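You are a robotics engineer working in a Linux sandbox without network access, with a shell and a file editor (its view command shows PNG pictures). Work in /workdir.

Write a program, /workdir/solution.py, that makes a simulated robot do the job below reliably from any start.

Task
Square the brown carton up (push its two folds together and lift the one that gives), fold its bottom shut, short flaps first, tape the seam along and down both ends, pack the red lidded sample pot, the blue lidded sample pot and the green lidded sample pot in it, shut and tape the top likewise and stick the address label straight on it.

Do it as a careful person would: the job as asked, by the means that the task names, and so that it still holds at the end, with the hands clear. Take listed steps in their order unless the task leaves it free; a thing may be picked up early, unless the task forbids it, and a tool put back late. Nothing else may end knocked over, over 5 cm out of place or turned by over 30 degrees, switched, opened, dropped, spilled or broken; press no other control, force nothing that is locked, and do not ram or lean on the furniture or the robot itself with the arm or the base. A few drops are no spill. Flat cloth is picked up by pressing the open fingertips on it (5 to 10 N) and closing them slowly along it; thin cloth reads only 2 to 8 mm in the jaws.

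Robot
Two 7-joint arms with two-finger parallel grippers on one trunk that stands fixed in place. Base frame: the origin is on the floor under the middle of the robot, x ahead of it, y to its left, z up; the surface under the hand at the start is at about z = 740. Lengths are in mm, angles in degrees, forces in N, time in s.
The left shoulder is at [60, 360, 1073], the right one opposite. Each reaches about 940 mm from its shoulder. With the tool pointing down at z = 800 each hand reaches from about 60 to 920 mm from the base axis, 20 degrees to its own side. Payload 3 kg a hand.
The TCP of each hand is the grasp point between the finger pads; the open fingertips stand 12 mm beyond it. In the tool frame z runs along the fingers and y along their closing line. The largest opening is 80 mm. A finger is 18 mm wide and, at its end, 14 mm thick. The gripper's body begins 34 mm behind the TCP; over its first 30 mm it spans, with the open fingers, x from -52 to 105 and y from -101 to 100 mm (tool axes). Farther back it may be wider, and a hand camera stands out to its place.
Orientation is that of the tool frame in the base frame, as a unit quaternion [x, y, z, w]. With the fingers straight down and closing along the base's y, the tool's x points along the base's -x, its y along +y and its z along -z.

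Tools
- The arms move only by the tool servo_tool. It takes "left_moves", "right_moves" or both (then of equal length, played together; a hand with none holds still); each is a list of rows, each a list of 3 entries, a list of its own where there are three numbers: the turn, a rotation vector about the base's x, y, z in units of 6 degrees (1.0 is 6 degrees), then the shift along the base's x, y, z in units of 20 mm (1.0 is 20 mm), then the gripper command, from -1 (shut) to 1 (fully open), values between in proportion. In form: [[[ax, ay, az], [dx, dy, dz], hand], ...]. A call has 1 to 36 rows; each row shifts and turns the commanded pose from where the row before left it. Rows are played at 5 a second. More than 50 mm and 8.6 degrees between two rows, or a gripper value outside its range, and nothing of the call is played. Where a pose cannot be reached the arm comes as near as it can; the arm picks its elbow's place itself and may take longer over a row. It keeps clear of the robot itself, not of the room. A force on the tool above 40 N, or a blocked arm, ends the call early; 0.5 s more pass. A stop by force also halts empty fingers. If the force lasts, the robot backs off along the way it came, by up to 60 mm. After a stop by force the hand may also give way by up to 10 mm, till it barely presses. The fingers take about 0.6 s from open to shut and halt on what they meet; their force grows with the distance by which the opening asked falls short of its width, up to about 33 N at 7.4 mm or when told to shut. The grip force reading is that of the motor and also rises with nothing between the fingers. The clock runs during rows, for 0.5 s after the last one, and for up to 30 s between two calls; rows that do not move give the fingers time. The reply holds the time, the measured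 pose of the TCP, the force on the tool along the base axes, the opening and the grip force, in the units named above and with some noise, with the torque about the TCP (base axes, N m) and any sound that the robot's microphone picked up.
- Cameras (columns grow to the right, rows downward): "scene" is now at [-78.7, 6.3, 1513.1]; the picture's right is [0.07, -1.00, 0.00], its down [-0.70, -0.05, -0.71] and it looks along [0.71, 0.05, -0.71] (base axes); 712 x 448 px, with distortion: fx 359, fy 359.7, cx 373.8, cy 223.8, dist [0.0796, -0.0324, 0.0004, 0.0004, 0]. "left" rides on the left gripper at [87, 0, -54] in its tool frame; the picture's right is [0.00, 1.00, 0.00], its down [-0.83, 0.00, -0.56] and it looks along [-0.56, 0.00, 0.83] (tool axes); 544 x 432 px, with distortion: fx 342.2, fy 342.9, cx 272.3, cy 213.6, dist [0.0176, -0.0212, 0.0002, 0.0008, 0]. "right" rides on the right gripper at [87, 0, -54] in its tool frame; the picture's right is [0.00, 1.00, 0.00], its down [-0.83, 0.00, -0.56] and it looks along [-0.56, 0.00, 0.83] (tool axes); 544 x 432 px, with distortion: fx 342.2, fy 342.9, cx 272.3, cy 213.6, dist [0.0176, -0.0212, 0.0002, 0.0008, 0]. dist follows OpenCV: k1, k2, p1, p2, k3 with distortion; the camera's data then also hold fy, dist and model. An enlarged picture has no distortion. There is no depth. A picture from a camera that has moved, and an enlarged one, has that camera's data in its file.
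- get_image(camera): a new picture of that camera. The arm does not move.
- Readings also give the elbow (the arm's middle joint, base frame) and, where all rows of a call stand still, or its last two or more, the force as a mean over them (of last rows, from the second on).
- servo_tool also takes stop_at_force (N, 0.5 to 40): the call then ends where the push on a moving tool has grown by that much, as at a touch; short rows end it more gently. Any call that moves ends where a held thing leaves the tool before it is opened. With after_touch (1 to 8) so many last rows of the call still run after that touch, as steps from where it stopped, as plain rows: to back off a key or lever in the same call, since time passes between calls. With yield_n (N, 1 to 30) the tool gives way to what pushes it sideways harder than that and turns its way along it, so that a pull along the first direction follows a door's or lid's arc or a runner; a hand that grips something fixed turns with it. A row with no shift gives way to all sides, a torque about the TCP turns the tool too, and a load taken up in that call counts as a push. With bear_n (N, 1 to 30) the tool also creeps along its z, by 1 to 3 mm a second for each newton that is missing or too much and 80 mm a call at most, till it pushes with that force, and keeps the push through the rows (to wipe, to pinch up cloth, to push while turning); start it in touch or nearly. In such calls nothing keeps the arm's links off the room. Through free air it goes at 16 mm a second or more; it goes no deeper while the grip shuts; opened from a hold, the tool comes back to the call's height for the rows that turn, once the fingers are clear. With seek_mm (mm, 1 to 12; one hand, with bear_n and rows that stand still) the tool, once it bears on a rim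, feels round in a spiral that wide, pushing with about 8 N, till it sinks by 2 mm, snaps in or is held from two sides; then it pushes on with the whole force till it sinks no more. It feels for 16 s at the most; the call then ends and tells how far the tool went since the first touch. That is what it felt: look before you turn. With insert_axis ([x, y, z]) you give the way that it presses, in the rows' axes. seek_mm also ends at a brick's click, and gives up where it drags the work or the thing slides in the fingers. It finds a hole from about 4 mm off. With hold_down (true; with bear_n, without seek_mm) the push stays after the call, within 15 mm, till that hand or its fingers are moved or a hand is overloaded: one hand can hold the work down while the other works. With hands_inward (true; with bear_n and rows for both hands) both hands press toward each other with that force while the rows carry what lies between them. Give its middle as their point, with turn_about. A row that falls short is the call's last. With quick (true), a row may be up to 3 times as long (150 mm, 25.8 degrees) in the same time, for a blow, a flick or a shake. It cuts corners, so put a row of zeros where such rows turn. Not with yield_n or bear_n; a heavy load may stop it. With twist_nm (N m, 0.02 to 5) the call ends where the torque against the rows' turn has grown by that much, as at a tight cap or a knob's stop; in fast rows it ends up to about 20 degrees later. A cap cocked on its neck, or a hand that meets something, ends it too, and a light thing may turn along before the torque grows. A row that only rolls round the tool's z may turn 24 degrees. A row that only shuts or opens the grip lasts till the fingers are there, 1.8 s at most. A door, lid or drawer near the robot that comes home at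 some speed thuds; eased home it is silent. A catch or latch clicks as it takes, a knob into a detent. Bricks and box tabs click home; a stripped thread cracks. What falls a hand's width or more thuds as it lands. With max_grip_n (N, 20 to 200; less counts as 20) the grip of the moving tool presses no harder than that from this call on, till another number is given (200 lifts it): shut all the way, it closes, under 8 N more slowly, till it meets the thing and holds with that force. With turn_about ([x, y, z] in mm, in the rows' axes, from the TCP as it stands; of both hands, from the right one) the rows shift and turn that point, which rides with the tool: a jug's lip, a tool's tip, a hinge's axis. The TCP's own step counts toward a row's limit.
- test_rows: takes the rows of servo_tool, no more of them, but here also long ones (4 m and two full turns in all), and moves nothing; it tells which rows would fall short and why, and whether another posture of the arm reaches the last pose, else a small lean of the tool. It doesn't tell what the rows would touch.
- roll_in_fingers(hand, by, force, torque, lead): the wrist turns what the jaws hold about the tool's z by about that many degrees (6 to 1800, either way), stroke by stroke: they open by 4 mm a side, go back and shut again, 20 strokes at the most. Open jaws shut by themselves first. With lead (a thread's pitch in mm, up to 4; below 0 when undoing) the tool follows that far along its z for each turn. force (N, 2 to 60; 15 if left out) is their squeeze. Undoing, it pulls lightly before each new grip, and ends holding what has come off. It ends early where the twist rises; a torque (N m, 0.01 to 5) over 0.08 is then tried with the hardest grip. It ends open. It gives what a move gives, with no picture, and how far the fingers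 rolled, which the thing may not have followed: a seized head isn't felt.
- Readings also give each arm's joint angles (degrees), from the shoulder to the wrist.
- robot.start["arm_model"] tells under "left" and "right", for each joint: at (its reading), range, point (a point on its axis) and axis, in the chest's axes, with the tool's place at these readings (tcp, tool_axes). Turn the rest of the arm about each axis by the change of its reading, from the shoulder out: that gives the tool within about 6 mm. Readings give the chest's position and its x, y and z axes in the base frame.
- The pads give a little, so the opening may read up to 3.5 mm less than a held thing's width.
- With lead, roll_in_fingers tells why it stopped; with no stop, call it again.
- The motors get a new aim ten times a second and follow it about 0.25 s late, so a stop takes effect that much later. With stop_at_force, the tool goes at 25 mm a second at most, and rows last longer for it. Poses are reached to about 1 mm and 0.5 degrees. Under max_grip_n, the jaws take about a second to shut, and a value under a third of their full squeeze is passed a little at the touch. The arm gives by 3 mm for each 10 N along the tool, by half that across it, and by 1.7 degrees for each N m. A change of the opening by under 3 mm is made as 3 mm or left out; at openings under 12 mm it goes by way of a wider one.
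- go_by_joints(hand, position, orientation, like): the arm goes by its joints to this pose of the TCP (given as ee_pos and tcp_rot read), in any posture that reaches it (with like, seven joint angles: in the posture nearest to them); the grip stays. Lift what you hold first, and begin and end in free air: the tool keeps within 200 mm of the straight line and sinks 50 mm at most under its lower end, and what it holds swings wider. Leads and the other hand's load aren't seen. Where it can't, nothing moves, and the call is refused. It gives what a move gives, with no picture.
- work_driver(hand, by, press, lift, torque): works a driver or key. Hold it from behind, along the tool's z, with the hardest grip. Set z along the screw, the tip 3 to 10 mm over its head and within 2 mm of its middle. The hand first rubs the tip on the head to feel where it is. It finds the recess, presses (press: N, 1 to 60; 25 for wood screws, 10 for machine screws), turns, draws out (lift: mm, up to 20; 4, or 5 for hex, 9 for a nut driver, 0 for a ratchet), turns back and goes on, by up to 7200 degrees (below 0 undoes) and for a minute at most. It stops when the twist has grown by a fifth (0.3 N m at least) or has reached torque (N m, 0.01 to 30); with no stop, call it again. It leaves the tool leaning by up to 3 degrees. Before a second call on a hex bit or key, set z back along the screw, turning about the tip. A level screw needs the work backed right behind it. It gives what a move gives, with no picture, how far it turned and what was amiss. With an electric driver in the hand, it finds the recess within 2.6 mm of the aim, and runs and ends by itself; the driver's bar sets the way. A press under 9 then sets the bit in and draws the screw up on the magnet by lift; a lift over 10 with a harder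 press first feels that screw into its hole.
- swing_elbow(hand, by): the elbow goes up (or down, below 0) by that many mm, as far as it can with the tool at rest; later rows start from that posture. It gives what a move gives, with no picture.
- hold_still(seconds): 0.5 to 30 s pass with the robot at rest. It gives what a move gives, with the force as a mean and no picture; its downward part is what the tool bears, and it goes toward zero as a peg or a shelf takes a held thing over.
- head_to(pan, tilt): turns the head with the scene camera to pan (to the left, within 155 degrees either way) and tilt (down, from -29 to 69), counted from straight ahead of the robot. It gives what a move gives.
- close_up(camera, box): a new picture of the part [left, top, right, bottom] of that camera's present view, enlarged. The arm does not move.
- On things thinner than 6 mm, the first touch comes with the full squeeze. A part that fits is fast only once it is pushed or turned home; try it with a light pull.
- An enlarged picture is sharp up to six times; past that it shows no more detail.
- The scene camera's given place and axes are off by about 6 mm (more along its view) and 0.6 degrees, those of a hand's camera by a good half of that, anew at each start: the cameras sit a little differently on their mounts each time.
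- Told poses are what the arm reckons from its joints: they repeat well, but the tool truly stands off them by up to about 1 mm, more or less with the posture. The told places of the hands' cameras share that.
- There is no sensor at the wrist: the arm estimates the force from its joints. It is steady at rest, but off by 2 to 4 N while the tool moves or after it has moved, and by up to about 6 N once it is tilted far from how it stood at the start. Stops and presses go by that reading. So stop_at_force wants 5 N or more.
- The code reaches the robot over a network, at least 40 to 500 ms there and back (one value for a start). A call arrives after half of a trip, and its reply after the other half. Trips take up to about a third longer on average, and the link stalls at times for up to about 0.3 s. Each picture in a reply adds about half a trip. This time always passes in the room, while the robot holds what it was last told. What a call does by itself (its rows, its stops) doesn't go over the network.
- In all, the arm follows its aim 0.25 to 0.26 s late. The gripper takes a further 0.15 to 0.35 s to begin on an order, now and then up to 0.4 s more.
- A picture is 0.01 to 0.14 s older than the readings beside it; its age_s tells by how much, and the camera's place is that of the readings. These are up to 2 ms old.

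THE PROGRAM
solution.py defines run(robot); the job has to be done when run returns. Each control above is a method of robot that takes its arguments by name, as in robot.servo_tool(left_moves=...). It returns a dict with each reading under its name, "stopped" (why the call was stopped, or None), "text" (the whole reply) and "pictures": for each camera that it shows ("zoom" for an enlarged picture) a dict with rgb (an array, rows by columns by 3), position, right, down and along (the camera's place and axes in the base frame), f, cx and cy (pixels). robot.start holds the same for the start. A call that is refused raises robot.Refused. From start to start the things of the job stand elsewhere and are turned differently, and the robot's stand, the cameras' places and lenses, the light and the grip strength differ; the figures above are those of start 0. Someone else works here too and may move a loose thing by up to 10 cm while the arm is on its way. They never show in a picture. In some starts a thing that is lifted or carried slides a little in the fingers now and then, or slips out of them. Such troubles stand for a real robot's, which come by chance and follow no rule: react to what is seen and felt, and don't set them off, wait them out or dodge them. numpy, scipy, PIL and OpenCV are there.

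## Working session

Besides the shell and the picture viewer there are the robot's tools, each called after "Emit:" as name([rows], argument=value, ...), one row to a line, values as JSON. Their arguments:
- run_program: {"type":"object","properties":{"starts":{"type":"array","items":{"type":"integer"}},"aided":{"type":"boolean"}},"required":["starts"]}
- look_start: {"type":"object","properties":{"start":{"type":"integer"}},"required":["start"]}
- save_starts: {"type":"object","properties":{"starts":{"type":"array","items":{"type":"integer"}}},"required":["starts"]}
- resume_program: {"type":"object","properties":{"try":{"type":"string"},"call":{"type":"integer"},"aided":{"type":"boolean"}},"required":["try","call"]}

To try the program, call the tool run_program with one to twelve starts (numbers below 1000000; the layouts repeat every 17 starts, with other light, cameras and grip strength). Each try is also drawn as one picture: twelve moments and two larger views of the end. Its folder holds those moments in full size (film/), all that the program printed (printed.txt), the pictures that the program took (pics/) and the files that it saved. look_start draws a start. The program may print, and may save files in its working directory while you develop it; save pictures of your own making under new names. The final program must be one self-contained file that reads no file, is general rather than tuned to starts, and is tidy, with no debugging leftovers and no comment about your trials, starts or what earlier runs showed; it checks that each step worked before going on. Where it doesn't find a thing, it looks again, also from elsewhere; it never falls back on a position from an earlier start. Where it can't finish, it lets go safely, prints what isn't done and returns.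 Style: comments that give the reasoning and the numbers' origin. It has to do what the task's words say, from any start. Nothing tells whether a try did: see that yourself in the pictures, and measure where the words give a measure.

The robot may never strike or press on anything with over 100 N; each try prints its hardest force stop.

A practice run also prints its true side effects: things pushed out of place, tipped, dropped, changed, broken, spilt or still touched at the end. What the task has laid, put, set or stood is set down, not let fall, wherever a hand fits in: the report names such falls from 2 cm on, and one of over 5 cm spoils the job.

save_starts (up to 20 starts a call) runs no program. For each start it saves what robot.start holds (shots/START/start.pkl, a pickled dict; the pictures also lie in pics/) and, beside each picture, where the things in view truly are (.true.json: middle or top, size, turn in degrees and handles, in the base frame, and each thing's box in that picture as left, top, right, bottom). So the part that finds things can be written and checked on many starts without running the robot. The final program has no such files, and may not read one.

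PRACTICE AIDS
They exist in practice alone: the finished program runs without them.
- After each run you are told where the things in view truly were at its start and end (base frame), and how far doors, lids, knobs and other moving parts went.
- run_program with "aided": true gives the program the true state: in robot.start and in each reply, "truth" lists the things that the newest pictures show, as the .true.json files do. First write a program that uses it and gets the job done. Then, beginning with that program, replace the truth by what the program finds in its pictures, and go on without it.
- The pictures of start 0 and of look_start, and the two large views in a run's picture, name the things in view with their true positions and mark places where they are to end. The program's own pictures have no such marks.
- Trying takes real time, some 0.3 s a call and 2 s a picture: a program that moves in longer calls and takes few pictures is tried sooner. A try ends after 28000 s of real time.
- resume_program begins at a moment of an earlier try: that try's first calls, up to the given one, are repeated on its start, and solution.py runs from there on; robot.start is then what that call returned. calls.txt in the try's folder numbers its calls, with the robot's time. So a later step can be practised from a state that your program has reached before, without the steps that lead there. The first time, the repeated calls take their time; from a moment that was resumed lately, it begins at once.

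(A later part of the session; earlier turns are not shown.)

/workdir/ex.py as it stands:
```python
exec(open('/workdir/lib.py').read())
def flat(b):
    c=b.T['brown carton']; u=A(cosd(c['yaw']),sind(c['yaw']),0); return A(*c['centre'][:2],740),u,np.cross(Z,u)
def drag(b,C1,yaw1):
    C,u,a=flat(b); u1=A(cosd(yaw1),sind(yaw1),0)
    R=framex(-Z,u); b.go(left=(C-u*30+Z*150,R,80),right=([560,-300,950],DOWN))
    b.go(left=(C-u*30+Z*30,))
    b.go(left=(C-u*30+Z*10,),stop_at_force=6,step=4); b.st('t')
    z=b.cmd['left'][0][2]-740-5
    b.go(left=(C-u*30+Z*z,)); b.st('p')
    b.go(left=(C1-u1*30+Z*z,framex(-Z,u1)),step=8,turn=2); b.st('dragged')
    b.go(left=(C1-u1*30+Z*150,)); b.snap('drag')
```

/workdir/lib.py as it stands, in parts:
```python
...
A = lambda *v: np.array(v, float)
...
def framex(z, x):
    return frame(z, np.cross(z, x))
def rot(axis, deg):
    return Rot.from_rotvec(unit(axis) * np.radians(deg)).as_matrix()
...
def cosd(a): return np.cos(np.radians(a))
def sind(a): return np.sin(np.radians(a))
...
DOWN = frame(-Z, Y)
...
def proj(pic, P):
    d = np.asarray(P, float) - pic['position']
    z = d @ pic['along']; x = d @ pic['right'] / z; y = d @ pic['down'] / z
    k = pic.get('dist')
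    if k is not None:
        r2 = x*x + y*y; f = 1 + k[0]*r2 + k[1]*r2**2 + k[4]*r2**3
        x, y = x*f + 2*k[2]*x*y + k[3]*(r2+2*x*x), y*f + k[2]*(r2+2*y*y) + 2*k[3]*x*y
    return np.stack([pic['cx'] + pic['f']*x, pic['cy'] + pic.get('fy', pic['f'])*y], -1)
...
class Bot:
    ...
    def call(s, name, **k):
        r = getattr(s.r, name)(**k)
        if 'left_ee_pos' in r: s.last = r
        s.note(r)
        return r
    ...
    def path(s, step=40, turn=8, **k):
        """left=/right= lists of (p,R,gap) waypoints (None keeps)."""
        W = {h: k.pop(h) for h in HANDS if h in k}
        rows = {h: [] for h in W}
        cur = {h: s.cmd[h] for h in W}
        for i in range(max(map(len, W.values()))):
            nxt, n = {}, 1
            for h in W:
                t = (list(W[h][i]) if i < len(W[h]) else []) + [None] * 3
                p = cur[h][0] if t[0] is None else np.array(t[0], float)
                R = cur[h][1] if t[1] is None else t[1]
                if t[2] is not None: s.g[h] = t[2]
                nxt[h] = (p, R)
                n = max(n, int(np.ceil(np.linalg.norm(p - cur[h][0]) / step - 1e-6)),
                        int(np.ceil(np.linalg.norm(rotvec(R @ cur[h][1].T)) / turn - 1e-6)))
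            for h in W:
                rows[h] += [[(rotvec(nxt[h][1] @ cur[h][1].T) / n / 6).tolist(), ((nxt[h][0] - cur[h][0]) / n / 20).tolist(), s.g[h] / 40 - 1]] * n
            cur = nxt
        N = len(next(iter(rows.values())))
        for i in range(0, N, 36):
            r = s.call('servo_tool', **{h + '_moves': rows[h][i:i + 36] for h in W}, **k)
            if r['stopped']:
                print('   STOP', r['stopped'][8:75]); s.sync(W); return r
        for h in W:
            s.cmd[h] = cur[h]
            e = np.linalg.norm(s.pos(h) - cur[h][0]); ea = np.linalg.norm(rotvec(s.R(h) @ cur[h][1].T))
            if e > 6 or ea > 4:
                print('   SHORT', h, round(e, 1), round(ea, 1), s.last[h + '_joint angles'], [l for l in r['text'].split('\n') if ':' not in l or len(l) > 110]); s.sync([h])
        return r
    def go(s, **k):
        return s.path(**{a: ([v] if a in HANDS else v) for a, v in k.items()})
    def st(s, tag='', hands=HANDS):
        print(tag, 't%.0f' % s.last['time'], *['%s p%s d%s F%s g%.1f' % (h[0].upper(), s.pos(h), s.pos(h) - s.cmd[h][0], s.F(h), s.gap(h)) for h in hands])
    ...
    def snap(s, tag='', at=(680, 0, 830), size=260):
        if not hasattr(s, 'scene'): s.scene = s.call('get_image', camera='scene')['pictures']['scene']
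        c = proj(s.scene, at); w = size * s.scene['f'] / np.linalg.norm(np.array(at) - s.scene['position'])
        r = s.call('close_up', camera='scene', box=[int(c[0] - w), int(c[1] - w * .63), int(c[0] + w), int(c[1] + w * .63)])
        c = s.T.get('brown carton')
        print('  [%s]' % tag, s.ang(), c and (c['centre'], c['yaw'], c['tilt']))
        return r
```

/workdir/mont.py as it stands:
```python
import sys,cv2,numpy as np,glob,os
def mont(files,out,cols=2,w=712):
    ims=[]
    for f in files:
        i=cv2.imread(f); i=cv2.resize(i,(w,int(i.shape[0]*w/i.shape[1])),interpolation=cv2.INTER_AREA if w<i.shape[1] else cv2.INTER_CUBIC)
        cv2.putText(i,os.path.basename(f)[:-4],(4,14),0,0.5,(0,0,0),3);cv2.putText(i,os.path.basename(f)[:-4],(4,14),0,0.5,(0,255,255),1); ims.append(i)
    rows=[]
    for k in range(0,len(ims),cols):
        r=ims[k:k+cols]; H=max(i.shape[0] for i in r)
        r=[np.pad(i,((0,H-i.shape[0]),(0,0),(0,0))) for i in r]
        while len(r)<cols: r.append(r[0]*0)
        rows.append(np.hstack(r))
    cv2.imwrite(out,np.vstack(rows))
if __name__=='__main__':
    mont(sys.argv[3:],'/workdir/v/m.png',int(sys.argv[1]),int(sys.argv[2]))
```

Emit:
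run_program(starts=[2], aided=true)

```text
start 2: the program ran to its end; ended at 27 s after 27 calls; force stops 0; side effects: wc carton is still touched; wc carton right is still touched; wc carton back is still touched; wc carton left is still touched; picture: runs/007_start2/film.png
truly, at the start (base frame, mm): brown carton middle [674.0, 77.0, 742.0], turned -83.0 degrees; red lidded sample pot middle [582.0, -216.0, 770.0], turned -93.0 degrees; brown carton inside top [624.0, 71.0, 813.0], turned -83.0 degrees; blue lidded sample pot middle [662.0, -220.0, 770.0], turned -93.0 degrees; green lidded sample pot middle [741.0, -224.0, 770.0], turned -93.0 degrees; address label middle [712.0, 337.0, 823.0], turned -101.0 degrees; red tape gun middle [694.0, -347.0, 777.0], turned -3.0 degrees; sample board middle [703.0, -308.0, 744.0], turned -93.0 degrees; brown carton left bottom flap middle [583.0, 97.0, 748.0], turned to 0.0 degrees (shut 90.0, open 0.0); label feeder middle [745.0, 331.0, 785.0], turned -101.0 degrees; brown carton left wall middle [670.0, 107.0, 748.0], turned to 2.0 degrees (shut 90.0, open 0.0); brown carton front bottom flap middle [583.0, 66.0, 742.0], turned to 0.0 degrees (shut 90.0, open 0.0); brown carton right bottom flap middle [607.0, -102.0, 744.0], turned to -0.0 degrees (shut 90.0, open 0.0); brown carton back bottom flap middle [600.0, -73.0, 751.0], turned to 0.0 degrees (shut 90.0, open 0.0); label board middle [729.0, 334.0, 744.0], turned -101.0 degrees; brown carton right wall middle [694.0, -92.0, 744.0], turned to 2.0 degrees (shut 90.0, open 0.0)
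truly, at the end (base frame, mm): brown carton middle [625.0, 96.0, 745.0], turned -86.0 degrees; red lidded sample pot middle [582.0, -216.0, 770.0], turned -93.0 degrees; brown carton inside top [575.0, 95.0, 817.0], turned -86.0 degrees; blue lidded sample pot middle [662.0, -220.0, 770.0], turned -93.0 degrees; green lidded sample pot middle [741.0, -224.0, 770.0], turned -93.0 degrees; address label middle [712.0, 337.0, 823.0], turned -101.0 degrees; brown carton left wall middle [623.0, 126.0, 750.0], turned to 2.0 degrees (shut 90.0, open 0.0); brown carton back wall middle [635.0, -43.0, 758.0], turned to 178.0 degrees (shut 90.0, open 0.0); brown carton left top flap middle [710.0, 132.0, 750.0], turned to 0.0 degrees (shut 90.0, open 0.0); brown carton left bottom flap middle [535.0, 120.0, 750.0], turned to 0.0 degrees (shut 90.0, open 0.0); brown carton back top flap middle [726.0, -37.0, 758.0], turned to 0.0 degrees (shut 90.0, open 0.0); brown carton front top flap middle [716.0, 102.0, 745.0], turned to 0.0 degrees (shut 90.0, open 0.0); brown carton front bottom flap middle [534.0, 89.0, 745.0], turned to 0.1 degrees (shut 90.0, open 0.0); brown carton back bottom flap middle [544.0, -50.0, 758.0], turned to 0.0 degrees (shut 90.0, open 0.0); sample board middle [703.0, -308.0, 744.0], turned -93.0 degrees; label board middle [729.0, 334.0, 744.0], turned -101.0 degrees
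truly, parts that move: brown carton left bottom flap turns from 90 (shut) to 0 (open) degrees: 0 at the start, 0 to 0 on the way, 0 at the end; brown carton left wall turns from 90 (shut) to 0 (open) degrees: 2 at the start, 2 to 2 on the way, 2 at the end; brown carton front bottom flap turns from 90 (shut) to 0 (open) degrees: 0 at the start, 0 to 0.1 on the way, 0.1 at the end; brown carton right bottom flap turns from 90 (shut) to 0 (open) degrees: -0 at the start, -0 to -0 on the way, -0 at the end; brown carton back bottom flap turns from 90 (shut) to 0 (open) degrees: 0 at the start, 0 to 0 on the way, 0 at the end; brown carton right wall turns from 90 (shut) to 0 (open) degrees: 2 at the start, 2 to 2 on the way, 2 at the end; brown carton left top flap turns from 90 (shut) to 0 (open) degrees: 0 at the start, 0 to 0 on the way, 0 at the end; brown carton front top flap turns from 90 (shut) to 0 (open) degrees: 0 at the start, 0 to 0 on the way, 0 at the end
0.] F[-1.5  0.8  0.9] g80.0 R p[ 559.7 -299.9  949.8] d[-0.3  0.1 -0.2] F[-0.6  0.9 -0.4] g80.0
p t6 L p[670.9 106.  762.2] d[ 0.6 -0.8  4.8] F[-2.2  0.3  9.2] g80.0 R p[ 559.6 -299.9  949.9] d[-0.4  0.1 -0.1] F[-0.6  0.8 -0.4] g80.0
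dragged t8 L p[621.7 121.3 762.1] d[ 1.7 -0.7  4.7] F[1.6 1.1 9.8] g79.4 R p[ 559.7 -299.8  949.9] d[-0.3  0.2 -0.1] F[-0.4  0.9 -0.8] g80.0
  [drag] bbf=0 btf=0 bw=178 fbf=0.1 ftf=0 lbf=0 ltf=0 lw=2 rw=2 ([625.0, 94.0, 742.0], -86.0, 0)
   STOP in row 7 (right hand): the force on the tool changed by as much as 
touch t21 L p[617.8 204.4 754.7] d[0.5 0.7 1.7] F[-0.5  2.1  0.9] g70.1 R p[ 643.2 -152.1  754.4] d[0. 0. 0.] F[-1.  -0.3 -0.9] g70.1
push t22 L p[618.3 204.3 754.7] d[0.8 3.6 1.7] F[-0.3  7.1  1.3] g70.1 R p[ 643.4 -152.1  754.3] d[ 0.4 -3.  -0.1] F[-0.6 -5.5  0. ] g70.1
  [] bbf=0 btf=0 bw=178 ftf=0 lbf=0 ltf=0 lw=2 rbf=-0 rtf=-0 rw=2 ([624.0, 96.0, 742.0], -86.0, 0)
   SHORT left 6.8 0.4 [8.3, 37.3, 6.6, 118.0, -10.1, 25.4, -63.2] []
push t23 L p[617.9 204.3 754.7] d[0. 0. 0.] F[-2.1 13.2  2.1] g70.1 R p[ 643.5 -151.9  754.3] d[ 0.7 -5.8 -0.1] F[ -0.5 -10.9   0.5] g70.1
  [] bbf=0 btf=0 bw=178 ftf=0 lbf=0 ltf=0 lw=2 rbf=-0 rtf=-0 rw=2 ([624.0, 96.0, 742.0], -86.0, 0)
   SHORT right 8.9 0.2 [23.0, 41.6, -3.2, 108.8, 3.9, 30.0, 103.1] []
push t24 L p[618.3 204.3 755. ] d[0.2 3.  0.3] F[-2.4 17.3  2.4] g70.1 R p[ 643.7 -151.9  754.3] d[0. 0. 0.] F[ -0.2 -16.4   1.2] g70.1
  [] bbf=0 btf=0 bw=178 ftf=0 lbf=0 ltf=0 lw=2 rbf=-0 rtf=-0 rw=2 ([625.0, 96.0, 742.0], -86.0, 0)
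lift t24 L p[618.4 204.4 754.9] d[0.3 3.1 0.2] F[-2.7 17.6  2.7] g70.1 R p[ 643.9 -151.7  756.6] d[ 0.2  0.2 -0.7] F[  0.4 -15.8  -1.8] g70.1
  [] bbf=0 btf=0 bw=178 ftf=0 lbf=0 ltf=0 lw=2 rbf=-0 rtf=-0 rw=2 ([625.0, 96.0, 742.0], -86.0, 0)
lift t25 L p[618.4 204.5 754.9] d[0.3 3.2 0.2] F[-1.8 19.1  2.6] g70.1 R p[ 643.5 -151.7  759. ] d[-0.2  0.2 -1.3] F[  2.4 -15.7  -2. ] g70.1
  [] bbf=0 btf=0 bw=178 ftf=0 lbf=0 ltf=0 lw=2 rbf=-0 rtf=-0 rw=2 ([625.0, 96.0, 743.0], -86.0, 1)
lift t26 L p[618.3 204.4 754.9] d[0.2 3.1 0.2] F[-1.7 19.1  1.8] g70.1 R p[ 643.7 -151.3  762.8] d[ 0.   0.6 -0.5] F[  0.5 -17.1  -2.2] g70.1
  [] btf=0 bw=178 fbf=0.1 ftf=0 lbf=0 ltf=0 lw=2 rbf=-0 rtf=-0 rw=2 ([625.0, 96.0, 744.0], -86.0, 1)
lift t27 L p[618.3 204.4 754.9] d[0.2 3.1 0.2] F[-2.2 19.   2.5] g70.1 R p[ 643.9 -151.6  765.4] d[ 0.2  0.3 -0.9] F[  1.  -16.6  -1.7] g70.1
  [] btf=0 bw=178 fbf=0.1 ftf=0 lbf=0 ltf=0 lw=2 rbf=-0 rtf=-0 rw=2 ([625.0, 96.0, 745.0], -86.0, 2)
```

```bash
cd /workdir; cat >> ex.py <<'EOF'
def zoom_at(b,cam,P,half):
    pic=b.call('get_image',camera=cam)['pictures'][cam]
    for p in np.atleast_2d(P):
        c=proj(pic,p); w=half*pic['f']/np.linalg.norm(p-pic['position'])
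        b.call('close_up',camera=cam,box=[int(c[0]-w),int(c[1]-w*.6),int(c[0]+w),int(c[1]+w*.6)])
EOF
cat > solution.py <<'EOF'
exec(open('/workdir/ex.py').read())
def run(robot):
    b = Bot(robot)
    C,u,a=flat(b)
    Lf=C-101*u; Rf=C+241*u
    R=rot(Y,-45)@DOWN
    b.go(left=([480,Lf[1]+10,900],R), right=([480,Rf[1]-25,900],R))
    b.go(left=([555,Lf[1]+10,815],R), right=([555,Rf[1]-15,825],R))
    zoom_at(b,'left',[Lf-a*56+Z*4,Lf-a*126+Z*4+u*30],22)
    zoom_at(b,'right',[Rf-a*56+Z*8,Rf-a*126+Z*8-u*30],22)
EOF
```

```text
(no output)
```

Emit:
run_program(starts=[3], aided=true)

```text
start 3: the program ran to its end; ended at 7 s after 8 calls; force stops 0; side effects: none; picture: runs/008_start3/film.png
truly, at the start (base frame, mm): brown carton middle [703.0, 80.0, 742.0], turned -97.0 degrees; red lidded sample pot middle [573.0, -248.0, 769.0], turned -90.0 degrees; brown carton inside top [654.0, 86.0, 813.0], turned -97.0 degrees; blue lidded sample pot middle [653.0, -249.0, 769.0], turned -90.0 degrees; green lidded sample pot middle [733.0, -249.0, 769.0], turned -90.0 degrees; address label middle [633.0, 302.0, 823.0], turned -87.0 degrees; label feeder middle [666.0, 304.0, 785.0], turned -87.0 degrees; label board middle [650.0, 303.0, 744.0], turned -87.0 degrees; brown carton left bottom flap middle [620.0, 121.0, 748.0], turned to 0.0 degrees (shut 90.0, open 0.0); brown carton front bottom flap middle [612.0, 92.0, 742.0], turned to 0.0 degrees (shut 90.0, open 0.0); brown carton right bottom flap middle [594.0, -78.0, 744.0], turned to -0.0 degrees (shut 90.0, open 0.0); brown carton left wall middle [707.0, 110.0, 748.0], turned to 2.0 degrees (shut 90.0, open 0.0); brown carton back bottom flap middle [594.0, -47.0, 751.0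], turned to 0.0 degrees (shut 90.0, open 0.0); red tape gun middle [691.0, -373.0, 777.0], turned 0.0 degrees; brown carton right wall middle [681.0, -89.0, 744.0], turned to 2.0 degrees (shut 90.0, open 0.0); sample board middle [698.0, -334.0, 744.0], turned -90.0 degrees
truly, at the end (base frame, mm): brown carton middle [703.0, 80.0, 742.0], turned -97.0 degrees; red lidded sample pot middle [573.0, -248.0, 769.0], turned -90.0 degrees; brown carton inside top [654.0, 86.0, 813.0], turned -97.0 degrees; blue lidded sample pot middle [653.0, -249.0, 769.0], turned -90.0 degrees; green lidded sample pot middle [733.0, -249.0, 769.0], turned -90.0 degrees; address label middle [633.0, 302.0, 823.0], turned -87.0 degrees; brown carton left bottom flap middle [620.0, 121.0, 748.0], turned to 0.0 degrees (shut 90.0, open 0.0); brown carton right bottom flap middle [594.0, -78.0, 744.0], turned to -0.0 degrees (shut 90.0, open 0.0); brown carton front bottom flap middle [612.0, 92.0, 742.0], turned to 0.0 degrees (shut 90.0, open 0.0); brown carton back bottom flap middle [594.0, -47.0, 751.0], turned to 0.0 degrees (shut 90.0, open 0.0); label feeder middle [666.0, 304.0, 785.0], turned -87.0 degrees; label board middle [650.0, 303.0, 744.0], turned -87.0 degrees; brown carton right wall middle [681.0, -89.0, 744.0], turned to 2.0 degrees (shut 90.0, open 0.0); brown carton left wall middle [707.0, 110.0, 748.0], turned to 2.0 degrees (shut 90.0, open 0.0); brown carton back wall middle [685.0, -59.0, 751.0], turned to 178.0 degrees (shut 90.0, open 0.0); sample board middle [698.0, -334.0, 744.0], turned -90.0 degrees
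truly, parts that move: brown carton left bottom flap turns from 90 (shut) to 0 (open) degrees: 0 at the start, 0 to 0 on the way, 0 at the end; brown carton front bottom flap turns from 90 (shut) to 0 (open) degrees: 0 at the start, 0 to 0 on the way, 0 at the end; brown carton right bottom flap turns from 90 (shut) to 0 (open) degrees: -0 at the start, -0 to -0 on the way, -0 at the end; brown carton left wall turns from 90 (shut) to 0 (open) degrees: 2 at the start, 2 to 2 on the way, 2 at the end; brown carton back bottom flap turns from 90 (shut) to 0 (open) degrees: 0 at the start, 0 to 0 on the way, 0 at the end; brown carton right wall turns from 90 (shut) to 0 (open) degrees: 2 at the start, 2 to 2 on the way, 2 at the end; brown carton back wall turns from 90 (shut) to 0 (open) degrees: 178 at the start, 178 to 178 on the way, 178 at the end
   SHORT left 75.2 0.2 [-62.2, -65.6, 108.6, 145.1, 134.6, 23.3, -58.9] ['right hand out of reach, approached as far as the arm can: row 1 (row 1: joint 6 at its end (1 is at the shoulder); short by 4.0 mm and 0.0 degrees)']
   SHORT right 75.0 0.2 [-85.7, -36.5, 115.7, 159.8, -3.4, -32.7, 49.2] ['right hand out of reach, approached as far as the arm can: row 1 (row 1: joint 6 at its end (1 is at the shoulder); short by 4.0 mm and 0.0 degrees)']
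```

```bash
cd /workdir; cat > lm <<'EOF'
#!/bin/bash
# lm cols width pattern [sed-range] : montage from the latest run
d=$(ls -d /workdir/runs/* | tail -1); rm -f /workdir/v/m.png
python3 /workdir/mont.py $1 $2 $(ls $d/pics/*.png | grep -v /000_ | grep -E "$3" | sed -n "${4:-p}")
EOF
chmod +x lm; ./lm 3 500 .
```

```text
(no output)
```

View /workdir/v/m.png

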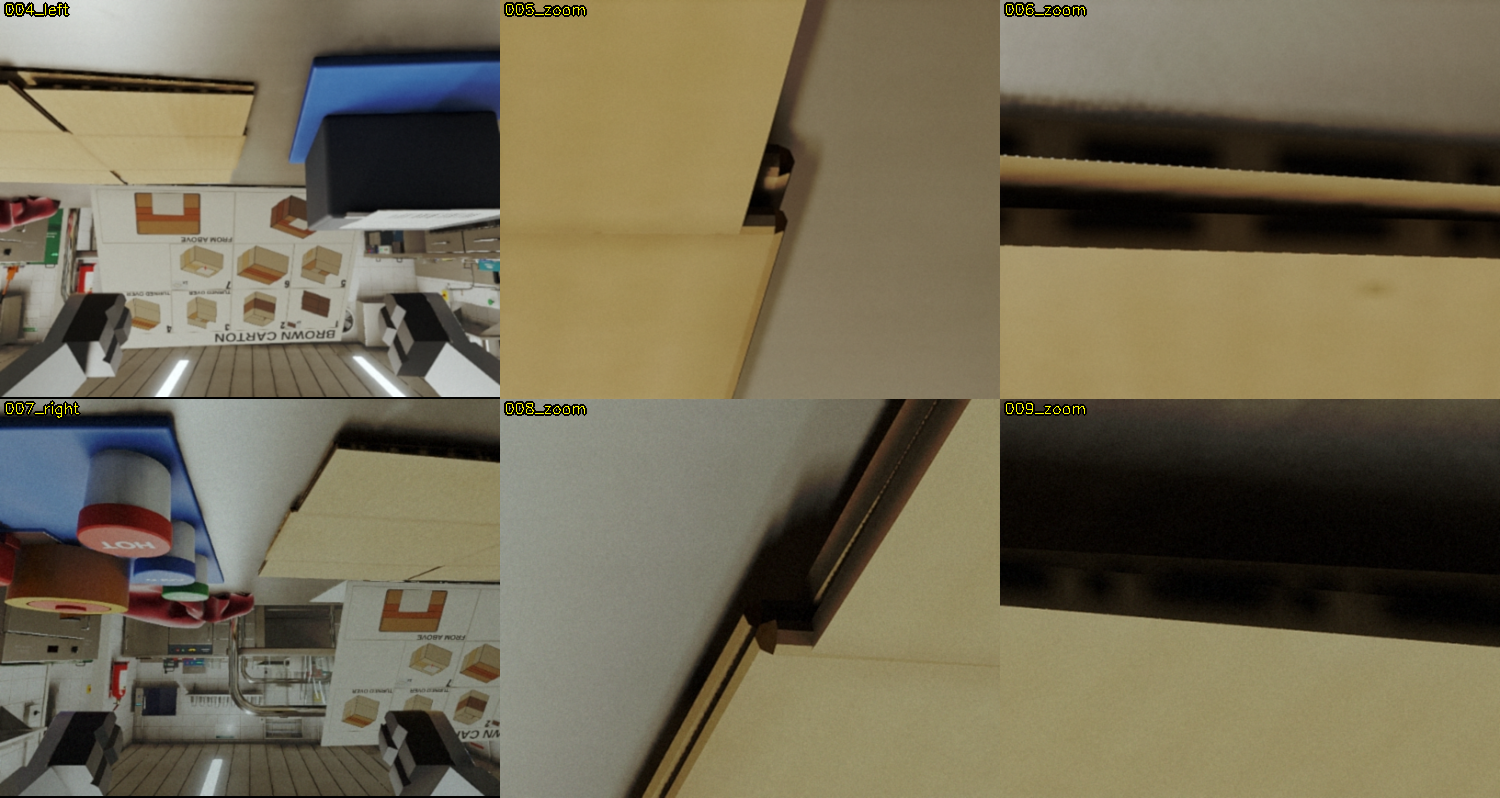

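```bash
cd /workdir; sed -i 's/if e > 6 or ea > 4:/if e > 25 or ea > 6:/' lib.py; cat > solution.py <<'EOF'
exec(open('/workdir/ex.py').read())
def run(robot):
    b = Bot(robot)
    drag(b,A(640,100,740),-90)
    first=True
    for pl,pr,gap in ((0,0,70),(8,-8,70),(-6,8,70),(0,0,0),(12,12,0)):
        C,u,a=flat(b)
        Lf=C-101*u; Rf=C+241*u
        RL=rot(a,-pl)@framex(-Z,u); RR=rot(a,pr)@framex(-Z,-u)
        tl=lambda d,z: Lf-u*d+Z*z-RL@A(9,0,12.5)
        tr=lambda d,z: Rf+u*d+Z*z-RR@A(9,0,12.5)
        zl=0.5+max(0,18*sind(pl)); zr=1.5+max(0,18*sind(pr))
        if first: b.go(left=(tl(7,150),RL,gap), right=(tr(7,150),RR,gap)); first=False
        b.go(left=(tl(7,25),RL,gap), right=(tr(7,25),RR,gap))
        b.go(left=(tl(7,zl),), right=(tr(7,zr),),step=5)
        b.go(left=(tl(-16,zl),), right=(tr(-16,zr),),step=2); b.st('push %s'%((pl,pr,gap),))
        b.go(right=(b.cmd['right'][0]+Z*10,),step=1); b.st('lift'); b.snap()
        if b.T['left wall']['now']>4: break
        b.go(right=(tr(-16,zr),),step=2)
        b.go(left=(tl(7,zl),), right=(tr(7,zr),),step=4)
        b.go(left=(tl(7,25),), right=(tr(7,25),))
EOF
```

```text
(no output)
```

Emit:
run_program(starts=[2], aided=true)

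```text
start 2: the program ran to its end; ended at 21 s after 14 calls; force stops 0; side effects: wc carton is still touched; wc carton right is still touched; wc carton back is still touched; wc carton left is still touched; picture: runs/009_start2/film.png
truly, at the start (base frame, mm): brown carton middle [674.0, 77.0, 742.0], turned -83.0 degrees; red lidded sample pot middle [582.0, -216.0, 770.0], turned -93.0 degrees; brown carton inside top [624.0, 71.0, 813.0], turned -83.0 degrees; blue lidded sample pot middle [662.0, -220.0, 770.0], turned -93.0 degrees; green lidded sample pot middle [741.0, -224.0, 770.0], turned -93.0 degrees; address label middle [712.0, 337.0, 823.0], turned -101.0 degrees; red tape gun middle [694.0, -347.0, 777.0], turned -3.0 degrees; sample board middle [703.0, -308.0, 744.0], turned -93.0 degrees; brown carton left bottom flap middle [583.0, 97.0, 748.0], turned to 0.0 degrees (shut 90.0, open 0.0); label feeder middle [745.0, 331.0, 785.0], turned -101.0 degrees; brown carton left wall middle [670.0, 107.0, 748.0], turned to 2.0 degrees (shut 90.0, open 0.0); brown carton front bottom flap middle [583.0, 66.0, 742.0], turned to 0.0 degrees (shut 90.0, open 0.0); brown carton right bottom flap middle [607.0, -102.0, 744.0], turned to -0.0 degrees (shut 90.0, open 0.0); brown carton back bottom flap middle [600.0, -73.0, 751.0], turned to 0.0 degrees (shut 90.0, open 0.0); label board middle [729.0, 334.0, 744.0], turned -101.0 degrees; brown carton right wall middle [694.0, -92.0, 744.0], turned to 2.0 degrees (shut 90.0, open 0.0)
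truly, at the end (base frame, mm): brown carton middle [650.0, 100.0, 742.0], turned -84.0 degrees; red lidded sample pot middle [582.0, -216.0, 770.0], turned -93.0 degrees; brown carton inside top [601.0, 95.0, 813.0], turned -84.0 degrees; blue lidded sample pot middle [662.0, -220.0, 770.0], turned -93.0 degrees; green lidded sample pot middle [741.0, -224.0, 770.0], turned -93.0 degrees; address label middle [712.0, 337.0, 823.0], turned -101.0 degrees; brown carton left wall middle [647.0, 130.0, 753.0], turned to 6.0 degrees (shut 90.0, open 0.0); brown carton back wall middle [664.0, -39.0, 760.0], turned to 174.0 degrees (shut 90.0, open 0.0); brown carton left bottom flap middle [560.0, 121.0, 753.0], turned to 0.2 degrees (shut 90.0, open 0.0); brown carton right bottom flap middle [580.0, -78.0, 749.0], turned to -0.0 degrees (shut 90.0, open 0.0); brown carton left top flap middle [734.0, 139.0, 753.0], turned to 0.0 degrees (shut 90.0, open 0.0); brown carton back bottom flap middle [573.0, -48.0, 760.0], turned to 0.0 degrees (shut 90.0, open 0.0); brown carton front bottom flap middle [559.0, 91.0, 742.0], turned to 0.1 degrees (shut 90.0, open 0.0); brown carton back top flap middle [755.0, -29.0, 760.0], turned to 0.0 degrees (shut 90.0, open 0.0); brown carton front top flap middle [741.0, 109.0, 742.0], turned to 0.1 degrees (shut 90.0, open 0.0); label board middle [729.0, 334.0, 744.0], turned -101.0 degrees
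truly, parts that move: brown carton left bottom flap turns from 90 (shut) to 0 (open) degrees: 0 at the start, 0 to 0.2 on the way, 0.2 at the end; brown carton left wall turns from 90 (shut) to 0 (open) degrees: 2 at the start, 2 to 6 on the way, 6 at the end; brown carton front bottom flap turns from 90 (shut) to 0 (open) degrees: 0 at the start, 0 to 0.1 on the way, 0.1 at the end; brown carton right bottom flap turns from 90 (shut) to 0 (open) degrees: -0 at the start, -0 to -0 on the way, -0 at the end; brown carton back bottom flap turns from 90 (shut) to 0 (open) degrees: 0 at the start, 0 to 0 on the way, 0 at the end; brown carton right wall turns from 90 (shut) to 0 (open) degrees: 2 at the start, 2 to 6 on the way, 6 at the end; brown carton left top flap turns from 90 (shut) to 0 (open) degrees: 0 at the start, 0 to 0 on the way, 0 at the end; brown carton front top flap turns from 90 (shut) to 0 (open) degrees: 0 at the start, 0 to 0.1 on the way, 0.1 at the end
   STOP in row 4 (left hand): the force on the tool changed by as much as w
t t6 L p[670.9 106.  762.4] d[0. 0. 0.] F[-1.5  0.8  0.9] g80.0 R p[ 559.7 -299.9  949.8] d[-0.3  0.1 -0.2] F[-0.6  0.9 -0.4] g80.0
p t6 L p[670.9 106.  762.2] d[ 0.6 -0.8  4.8] F[-2.2  0.3  9.2] g80.0 R p[ 559.6 -299.9  949.9] d[-0.4  0.1 -0.1] F[-0.6  0.8 -0.4] g80.0
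dragged t8 L p[641.7 128.4 762. ] d[ 1.7 -1.6  4.6] F[ 1.9 -0.2  7.2] g79.7 R p[ 559.6 -299.9  949.9] d[-0.4  0.1 -0.1] F[-0.5  1.  -0.2] g80.0
  [drag] bbf=0 btf=0 bw=178 fbf=0.1 ftf=0.1 lbf=0.2 ltf=0 lw=2 rw=2 ([648.0, 100.0, 742.0], -84.0, 0)
push (0, 0, 70) t18 L p[637.9 207.6 753.5] d[-0.3 14.1  0.5] F[-4.9 28.3  2.9] g70.1 R p[ 674.3 -147.2  754.4] d[  1.8 -14.5   0.4] F[  2.5 -26.5   0.4] g70.1
lift t21 L p[638.1 207.5 753.5] d[-0.1 14.   0.5] F[-4.  27.9  2.5] g70.1 R p[ 674.4 -146.8  764.4] d[  1.9 -14.1   0.4] F[  2.1 -24.1  -0.9] g70.1
  [] bbf=0 btf=0 bw=174 fbf=0.1 lbf=0.2 ltf=0 lw=6 rbf=-0 rtf=-0 rw=6 ([650.0, 100.0, 742.0], -84.0, 0)
```

```bash
cd /workdir; cat >> ex.py <<'EOF'
def drag(b,C1,yaw1):
    C,u,a=flat(b); u1=A(cosd(yaw1),sind(yaw1),0)
    P=lambda C,u,z:dict(left=(C-u*60+Z*z,framex(-Z,u),0),right=(C+u*180+Z*(z+2),framex(-Z,-u),0))
    b.go(**P(C,u,150)); b.go(**P(C,u,30)); b.go(**P(C,u,16),step=4); b.st('p')
    b.go(**P(C1,u1,16),step=8,turn=2); b.st('dragged')
    b.go(**P(C1,u1,150)); b.snap('drag')
EOF
cat > solution.py <<'EOF'
exec(open('/workdir/ex.py').read())
def run(robot):
    b = Bot(robot)
    drag(b,A(615,92,740),-90)
    C,u,a=flat(b)
    Lf=C-101*u; Rf=C+241*u
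    RL=framex(-Z,-u); RR=framex(-Z,-u)
    b.go(left=(Lf-u*16+Z*160,RL,70), right=(Rf+u*16+Z*160,RR,70))
    b.go(left=(Lf-u*16+Z*30,), right=(Rf+u*16+Z*30,))
    b.go(left=(Lf-u*16+Z*13.,), right=(Rf+u*16+Z*14,),step=5)
    pre=lambda th: np.interp(th,[2,5,10,20,30],[17,17,9,4,2.5])
    Lp=lambda th: Lf-u*(9-pre(th))+Z*13
    Rp=lambda th: Rf+u*(9-pre(th)+140*(cosd(th)-1))+Z*(14+140*(sind(th)-sind(2)))
    b.go(left=(Lp(2),),right=(Rp(2),),step=3); b.st('push')
    def sweep(t0,t1,d=3):
        ts=np.linspace(t0,t1,int(abs(t1-t0)/d)+2)[1:]
        b.path(left=[(Lp(t),) for t in ts],right=[(Rp(t),) for t in ts]); b.st('th%d'%t1); b.snap(str(t1))
    sweep(2,10,.7); sweep(10,30); sweep(30,60)
    b.go(left=(b.cmd['left'][0]+u*3+Z*3,rot(a,-20)@RL))
    Lp=lambda th: None
    sweep(60,90); sweep(90,97)
    b.go(right=(b.cmd['right'][0]+u*70,),step=8); b.st(); b.snap('rel')
    b.call('hold_still',seconds=10); b.snap('later')
EOF
```

```text
(no output)
```

Emit:
run_program(starts=[2], aided=true)

```text
start 2: the program ran to its end; ended at 43 s after 26 calls; force stops 1, the hardest at 40 N; side effects: wc carton left is still touched; picture: runs/010_start2/film.png
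truly, at the start (base frame, mm): brown carton middle [674.0, 77.0, 742.0], turned -83.0 degrees; red lidded sample pot middle [582.0, -216.0, 770.0], turned -93.0 degrees; brown carton inside top [624.0, 71.0, 813.0], turned -83.0 degrees; blue lidded sample pot middle [662.0, -220.0, 770.0], turned -93.0 degrees; green lidded sample pot middle [741.0, -224.0, 770.0], turned -93.0 degrees; address label middle [712.0, 337.0, 823.0], turned -101.0 degrees; red tape gun middle [694.0, -347.0, 777.0], turned -3.0 degrees; sample board middle [703.0, -308.0, 744.0], turned -93.0 degrees; brown carton left bottom flap middle [583.0, 97.0, 748.0], turned to 0.0 degrees (shut 90.0, open 0.0); label feeder middle [745.0, 331.0, 785.0], turned -101.0 degrees; brown carton left wall middle [670.0, 107.0, 748.0], turned to 2.0 degrees (shut 90.0, open 0.0); brown carton front bottom flap middle [583.0, 66.0, 742.0], turned to 0.0 degrees (shut 90.0, open 0.0); brown carton right bottom flap middle [607.0, -102.0, 744.0], turned to -0.0 degrees (shut 90.0, open 0.0); brown carton back bottom flap middle [600.0, -73.0, 751.0], turned to 0.0 degrees (shut 90.0, open 0.0); label board middle [729.0, 334.0, 744.0], turned -101.0 degrees; brown carton right wall middle [694.0, -92.0, 744.0], turned to 2.0 degrees (shut 90.0, open 0.0)
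truly, at the end (base frame, mm): brown carton middle [618.0, 102.0, 742.0], turned -90.0 degrees; red lidded sample pot middle [582.0, -216.0, 770.0], turned -93.0 degrees; brown carton inside top [568.0, 102.0, 813.0], turned -90.0 degrees; blue lidded sample pot middle [662.0, -220.0, 770.0], turned -93.0 degrees; green lidded sample pot middle [741.0, -224.0, 770.0], turned -93.0 degrees; address label middle [714.0, 339.0, 823.0], turned -101.0 degrees; brown carton left wall middle [618.0, 133.0, 748.0], turned to 2.0 degrees (shut 90.0, open 0.0); brown carton left bottom flap middle [530.0, 133.0, 748.0], turned to 0.0 degrees (shut 90.0, open 0.0); brown carton left top flap middle [705.0, 132.0, 748.0], turned to 0.0 degrees (shut 90.0, open 0.0); brown carton front bottom flap middle [527.0, 103.0, 742.0], turned to 0.2 degrees (shut 90.0, open 0.0); brown carton front top flap middle [709.0, 102.0, 742.0], turned to 0.1 degrees (shut 90.0, open 0.0); brown carton back wall middle [618.0, -37.0, 751.0], turned to 178.0 degrees (shut 90.0, open 0.0); label board middle [730.0, 335.0, 744.0], turned -101.0 degrees; brown carton back bottom flap middle [526.0, -37.0, 750.0], turned to 0.0 degrees (shut 90.0, open 0.0); brown carton back top flap middle [709.0, -38.0, 751.0], turned to 0.0 degrees (shut 90.0, open 0.0); label feeder middle [746.0, 333.0, 785.0], turned -101.0 degrees
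truly, parts that move: brown carton left bottom flap turns from 90 (shut) to 0 (open) degrees: 0 at the start, 0 to 0 on the way, 0 at the end; brown carton left wall turns from 90 (shut) to 0 (open) degrees: 2 at the start, 2 to 2 on the way, 2 at the end; brown carton front bottom flap turns from 90 (shut) to 0 (open) degrees: 0 at the start, 0 to 0.2 on the way, 0.2 at the end; brown carton right bottom flap turns from 90 (shut) to 0 (open) degrees: -0 at the start, -0 to -0 on the way, -0 at the end; brown carton back bottom flap turns from 90 (shut) to 0 (open) degrees: 0 at the start, 0 to 0 on the way, 0 at the end; brown carton right wall turns from 90 (shut) to 0 (open) degrees: 2 at the start, 2 to 2 on the way, 2 at the end; brown carton back wall turns from 90 (shut) to 0 (open) degrees: 178 at the start, 178 to 178 on the way, 178 at the end; brown carton left top flap turns from 90 (shut) to 0 (open) degrees: 0 at the start, 0 to 0 on the way, 0 at the end
 (row 8: joint 7 at its end (1 is at the shoulder); short by 2.0 mm and 7.0 degrees)']
   STOP in row 4 (left hand): the force on the tool passed its limit at 40 
push t18 L p[618.8 192.2 760.3] d[1.8 7.2 7.3] F[-0.8 14.9 17.5] g68.5 R p[ 618.1 -152.7  753.4] d[  1.1 -11.8  -0.6] F[ -0.6 -22.9   1.7] g69.8
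th10 t21 L p[618.3 193.5 759.8] d[1.3 0.5 6.8] F[ 0.7  2.7 15.9] g69.8 R p[ 616.9 -146.6  773.3] d[-0.1  0.3 -0.1] F[-0.8  0.3 -1. ] g69.8
  [10] btf=0 bw=178 fbf=0.2 ftf=0.1 lbf=0 ltf=0 lw=2 rbf=-0 rtf=-0 rw=2 ([617.0, 99.0, 742.0], -90.0, 0)
th30 t23 L p[618.  196.8 759.4] d[ 1.  -2.7  6.4] F[-0.2 -4.  15.7] g70.7 R p[ 616.8 -136.5  818.6] d[-0.2  0.2 -0.5] F[ 0.1 -1.9 -2.1] g69.8
  [30] btf=0 bw=178 fbf=0.2 ftf=0.1 lbf=0 ltf=0 lw=2 rbf=-0 rtf=-0 rw=2 ([617.0, 102.0, 742.0], -90.0, 0)
th60 t26 L p[618.  197.1 759.4] d[ 1.  -2.4  6.4] F[-0.6 -3.9 16.1] g70.7 R p[616.6 -85.3 869.6] d[-0.4  0.2 -0.8] F[-1.9 -1.8 -1.8] g69.8
  [60] btf=0 bw=178 fbf=0.2 ftf=0.1 lbf=0 ltf=0 lw=2 rbf=-0 rtf=-0 rw=2 ([617.0, 102.0, 742.0], -90.0, 0)
   SHORT left 4.1 123.7 [81.6, 83.0, -73.2, 111.4, 90.2, 73.6, 117.9] ['left hand out of reach, approached as far as the arm can: row 1 (row 1: joint 7 at its end (1 is at the shoulder); short by 0.0 mm and 4.0 degrees)']
   SHORT right 51.5 0.2 [41.2, 28.9, -14.2, 109.0, 9.9, 43.5, 111.4] ['right hand out of reach, approached as far as the arm can: row 4 (row 4: the arm would meet the other arm; short by 5.0 mm and 0.0 degrees)']
th90 t28 L p[616.5 199.  759.2] d[0. 0. 0.] F[-4.2 -1.5 15.6] g70.7 R p[616.3 -66.1 879.3] d[0. 0. 0.] F[-0.8 -0.9 -1.1] g69.8
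  [90] bbf=0 btf=0 bw=178 fbf=0.2 ftf=0.1 lbf=0 ltf=0 lw=2 rbf=-0 rw=2 ([617.0, 102.0, 742.0], -90.0, 0)
   SHORT right 68.4 0.1 [41.1, 28.9, -14.2, 109.0, 9.9, 43.5, 111.4] ['right hand out of reach, approached as far as the arm can: row 1 (row 1: the arm would meet the other arm; short by 29.0 mm and 0.0 degrees)']
th97 t29 L p[616.6 199.  759.2] d[0.1 0.  0. ] F[-4.3 -1.3 15.6] g70.4 R p[616.4 -66.3 879.3] d[0. 0. 0.] F[-0.8 -0.9 -1.1] g69.8
  [97] bbf=0 btf=0 bw=178 fbf=0.2 ftf=0.1 lbf=0 ltf=0 lw=2 rbf=-0 rw=2 ([618.0, 102.0, 742.0], -90.0, 0)
 t32 L p[616.7 199.  759.2] d[0.2 0.  0. ] F[-4.2 -1.1 15.5] g70.4 R p[ 616.6 -136.7  879.7] d[ 0.2 -0.4  0.4] F[-0.3  1.9 -1.1] g69.8
  [rel] bw=178 fbf=0.2 ftf=0.1 lbf=0 ltf=0 lw=2 rbf=-0 rtf=-0 rw=2 ([618.0, 102.0, 742.0], -90.0, 0)
  [later] bw=178 fbf=0.2 ftf=0.1 lbf=0 ltf=0 lw=2 rbf=-0 rtf=-0 rw=2 ([618.0, 102.0, 742.0], -90.0, 0)
```

```bash
cd /workdir; sed -i 's/left=(C-u\*60+Z\*z,framex(-Z,u),0)/left=(C-u*60+Z*z,framex(-Z,-u),0)/; s/C+u\*180+Z/C+u*200+Z/; s/C-u\*60+Z/C-u*70+Z/' ex.py; sed -i "s/\[l for l in r\['text'\].split('\\\\n') if ':' not in l or len(l) > 110\]/[l[-95:] for l in r['text'].split('\\\\n') if 'short by' in l]/" lib.py; sed -i 's/A(615,92,740)/A(612,85,740)/' solution.py; grep -n "short by" lib.py | cut -c1-50
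```

```text
81:                print('   SHORT', h, round(e, 1
```

Emit:
run_program(starts=[2], aided=true)

```text
start 2: the program ran to its end; ended at 43 s after 26 calls; force stops 1, the hardest at 41 N; side effects: none; picture: runs/011_start2/film.png
truly, at the start (base frame, mm): brown carton middle [674.0, 77.0, 742.0], turned -83.0 degrees; red lidded sample pot middle [582.0, -216.0, 770.0], turned -93.0 degrees; brown carton inside top [624.0, 71.0, 813.0], turned -83.0 degrees; blue lidded sample pot middle [662.0, -220.0, 770.0], turned -93.0 degrees; green lidded sample pot middle [741.0, -224.0, 770.0], turned -93.0 degrees; address label middle [712.0, 337.0, 823.0], turned -101.0 degrees; red tape gun middle [694.0, -347.0, 777.0], turned -3.0 degrees; sample board middle [703.0, -308.0, 744.0], turned -93.0 degrees; brown carton left bottom flap middle [583.0, 97.0, 748.0], turned to 0.0 degrees (shut 90.0, open 0.0); label feeder middle [745.0, 331.0, 785.0], turned -101.0 degrees; brown carton left wall middle [670.0, 107.0, 748.0], turned to 2.0 degrees (shut 90.0, open 0.0); brown carton front bottom flap middle [583.0, 66.0, 742.0], turned to 0.0 degrees (shut 90.0, open 0.0); brown carton right bottom flap middle [607.0, -102.0, 744.0], turned to -0.0 degrees (shut 90.0, open 0.0); brown carton back bottom flap middle [600.0, -73.0, 751.0], turned to 0.0 degrees (shut 90.0, open 0.0); label board middle [729.0, 334.0, 744.0], turned -101.0 degrees; brown carton right wall middle [694.0, -92.0, 744.0], turned to 2.0 degrees (shut 90.0, open 0.0)
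truly, at the end (base frame, mm): brown carton middle [617.0, 89.0, 742.0], turned -90.0 degrees; red lidded sample pot middle [582.0, -216.0, 770.0], turned -93.0 degrees; brown carton inside top [568.0, 89.0, 813.0], turned -90.0 degrees; blue lidded sample pot middle [662.0, -220.0, 770.0], turned -93.0 degrees; green lidded sample pot middle [741.0, -224.0, 770.0], turned -93.0 degrees; address label middle [712.0, 337.0, 823.0], turned -101.0 degrees; brown carton left wall middle [618.0, 140.0, 794.0], turned to 44.4 degrees (shut 90.0, open 0.0); brown carton back wall middle [616.0, -11.0, 844.0], turned to 135.6 degrees (shut 90.0, open 0.0); brown carton right wall middle [616.0, -62.0, 791.0], turned to 44.4 degrees (shut 90.0, open 0.0); brown carton left bottom flap middle [530.0, 141.0, 794.0], turned to 0.0 degrees (shut 90.0, open 0.0); brown carton left top flap middle [705.0, 140.0, 794.0], turned to 0.0 degrees (shut 90.0, open 0.0); brown carton back top flap middle [708.0, -12.0, 844.0], turned to -0.0 degrees (shut 90.0, open 0.0); brown carton back bottom flap middle [525.0, -10.0, 844.0], turned to -0.0 degrees (shut 90.0, open 0.0); brown carton right bottom flap middle [529.0, -62.0, 791.0], turned to -0.0 degrees (shut 90.0, open 0.0); brown carton front bottom flap middle [526.0, 90.0, 742.0], turned to 0.1 degrees (shut 90.0, open 0.0); brown carton front top flap middle [709.0, 88.0, 742.0], turned to 0.1 degrees (shut 90.0, open 0.0)
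truly, parts that move: brown carton left bottom flap turns from 90 (shut) to 0 (open) degrees: 0 at the start, 0 to 0 on the way, 0 at the end; brown carton left wall turns from 90 (shut) to 0 (open) degrees: 2 at the start, 2 to 97.8 on the way, 44.4 at the end; brown carton front bottom flap turns from 90 (shut) to 0 (open) degrees: 0 at the start, 0 to 0.1 on the way, 0.1 at the end; brown carton right bottom flap turns from 90 (shut) to 0 (open) degrees: -0 at the start, -0 to -0 on the way, -0 at the end; brown carton back bottom flap turns from 90 (shut) to 0 (open) degrees: 0 at the start, 0 to 0 on the way, -0 at the end; brown carton right wall turns from 90 (shut) to 0 (open) degrees: 2 at the start, 2 to 97.8 on the way, 44.4 at the end; brown carton back wall turns from 90 (shut) to 0 (open) degrees: 178 at the start, 82.2 to 178 on the way, 135.6 at the end; brown carton left top flap turns from 90 (shut) to 0 (open) degrees: 0 at the start, 0 to 0 on the way, 0 at the end
p t5 L p[665.7 146.  760.8] d[ 0.2 -0.5  4.8] F[-4.5  3.2  9.4] g0.0 R p[ 699.  -120.8  764.1] d[0.6 0.7 6.1] F[-5.8 -1.1 12.8] g0.0
dragged t8 L p[614.7 154.7 760.8] d[ 2.7 -0.3  4.8] F[2.3 4.1 8.2] g0.0 R p[ 615.3 -114.4  764.3] d[3.3 0.6 6.3] F[ 4.8  0.3 10.6] g0.0
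  [drag] bbf=0 btf=0 bw=178 fbf=0.1 lbf=0 ltf=0 lw=2 rbf=-0 rtf=0 rw=2 ([612.0, 85.0, 742.0], -90.0, 0)
push t16 L p[613.5 193.4 753.4] d[ 1.5 15.4  0.4] F[-1.6 34.4  2.4] g70.1 R p[ 613.7 -163.2  753. ] d[  1.7 -15.3  -1. ] F[ -2.8 -32.4   3.7] g70.1
th10 t19 L p[612.6 193.7 753.3] d[0.6 7.7 0.3] F[-1.7 18.3  0.1] g70.1 R p[ 612.6 -161.6  771.6] d[ 0.6 -7.7 -1.8] F[ -1.3 -17.3   0.1] g70.1
  [10] bbf=0 btf=0 bw=170.4 ftf=0.1 lbf=0 ltf=0 lw=9.6 rbf=-0 rtf=-0 rw=9.6 ([613.0, 85.0, 742.0], -90.0, 0)
th30 t21 L p[612.5 196.4 753. ] d[0.5 3.9 0. ] F[-1.1 11.4  1.6] g70.1 R p[ 612.2 -147.3  818.3] d[ 0.2 -3.6 -0.8] F[-1.1 -8.5 -0.3] g70.1
  [30] bbf=0 bw=152.9 fbf=0.1 ftf=0.1 lbf=0 ltf=0 lw=27.1 rbf=-0 rtf=-0 rw=27.1 ([612.0, 87.0, 744.0], -90.0, 1)
th60 t24 L p[613.9 200.4 756.4] d[1.9 7.9 3.4] F[-2.4 21.5  4.6] g70.1 R p[613.  -99.5 870.1] d[ 1.  -7.  -0.3] F[ -2.5 -17.    1. ] g69.8
  [60] bbf=0 btf=0 bw=120.6 fbf=0.1 lbf=0 ltf=0 lw=59.4 rbf=-0 rtf=-0 rw=59.4 ([614.0, 83.0, 742.0], -90.0, 0)
th90 t28 L p[614.2 199.2 754.8] d[ 2.2  9.7 -1.2] F[-0.8 26.2 -5.6] g70.1 R p[614.9 -33.8 889.5] d[  2.9 -11.3   0.4] F[ -1.3 -26.3   5.4] g69.8
  [90] bbf=-0 btf=-0 bw=82.2 ftf=0.1 lbf=0 ltf=0 lw=97.8 rbf=-0 rtf=-0 rw=97.8 ([615.0, 43.0, 766.0], -90.0, 12)
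   STOP in row 3 (right hand): the force on the tool passed its limit at 41
th97 t30 L p[617.2 205.9 755.7] d[0. 0. 0.] F[ 0.9  8.8 -3. ] g70.1 R p[616.9 -29.8 888.1] d[0. 0. 0.] F[-2.8 -9.8  0.9] g70.1
  [97] bbf=-0 btf=-0 bw=93 fbf=0.1 lbf=0 ltf=0 lw=87.1 rbf=-0 rtf=-0 rw=87.1 ([618.0, 66.0, 762.0], -90.0, 11)
 t32 L p[616.3 205.5 755.3] d[-0.9 -0.4 -0.4] F[-1.6  1.6 -0.3] g70.1 R p[616.2 -94.8 889.1] d[-0.7  5.   1. ] F[-0.4  1.4 -1.4] g69.8
  [rel] bbf=-0 btf=-0 bw=135.6 fbf=0.1 lbf=0 ltf=0 lw=44.4 rbf=-0 rtf=-0 rw=44.4 ([617.0, 89.0, 742.0], -90.0, 0)
  [later] bbf=-0 btf=-0 bw=135.6 fbf=0.1 lbf=0 ltf=0 lw=44.4 rbf=-0 rtf=-0 rw=44.4 ([617.0, 89.0, 742.0], -90.0, 0)
```

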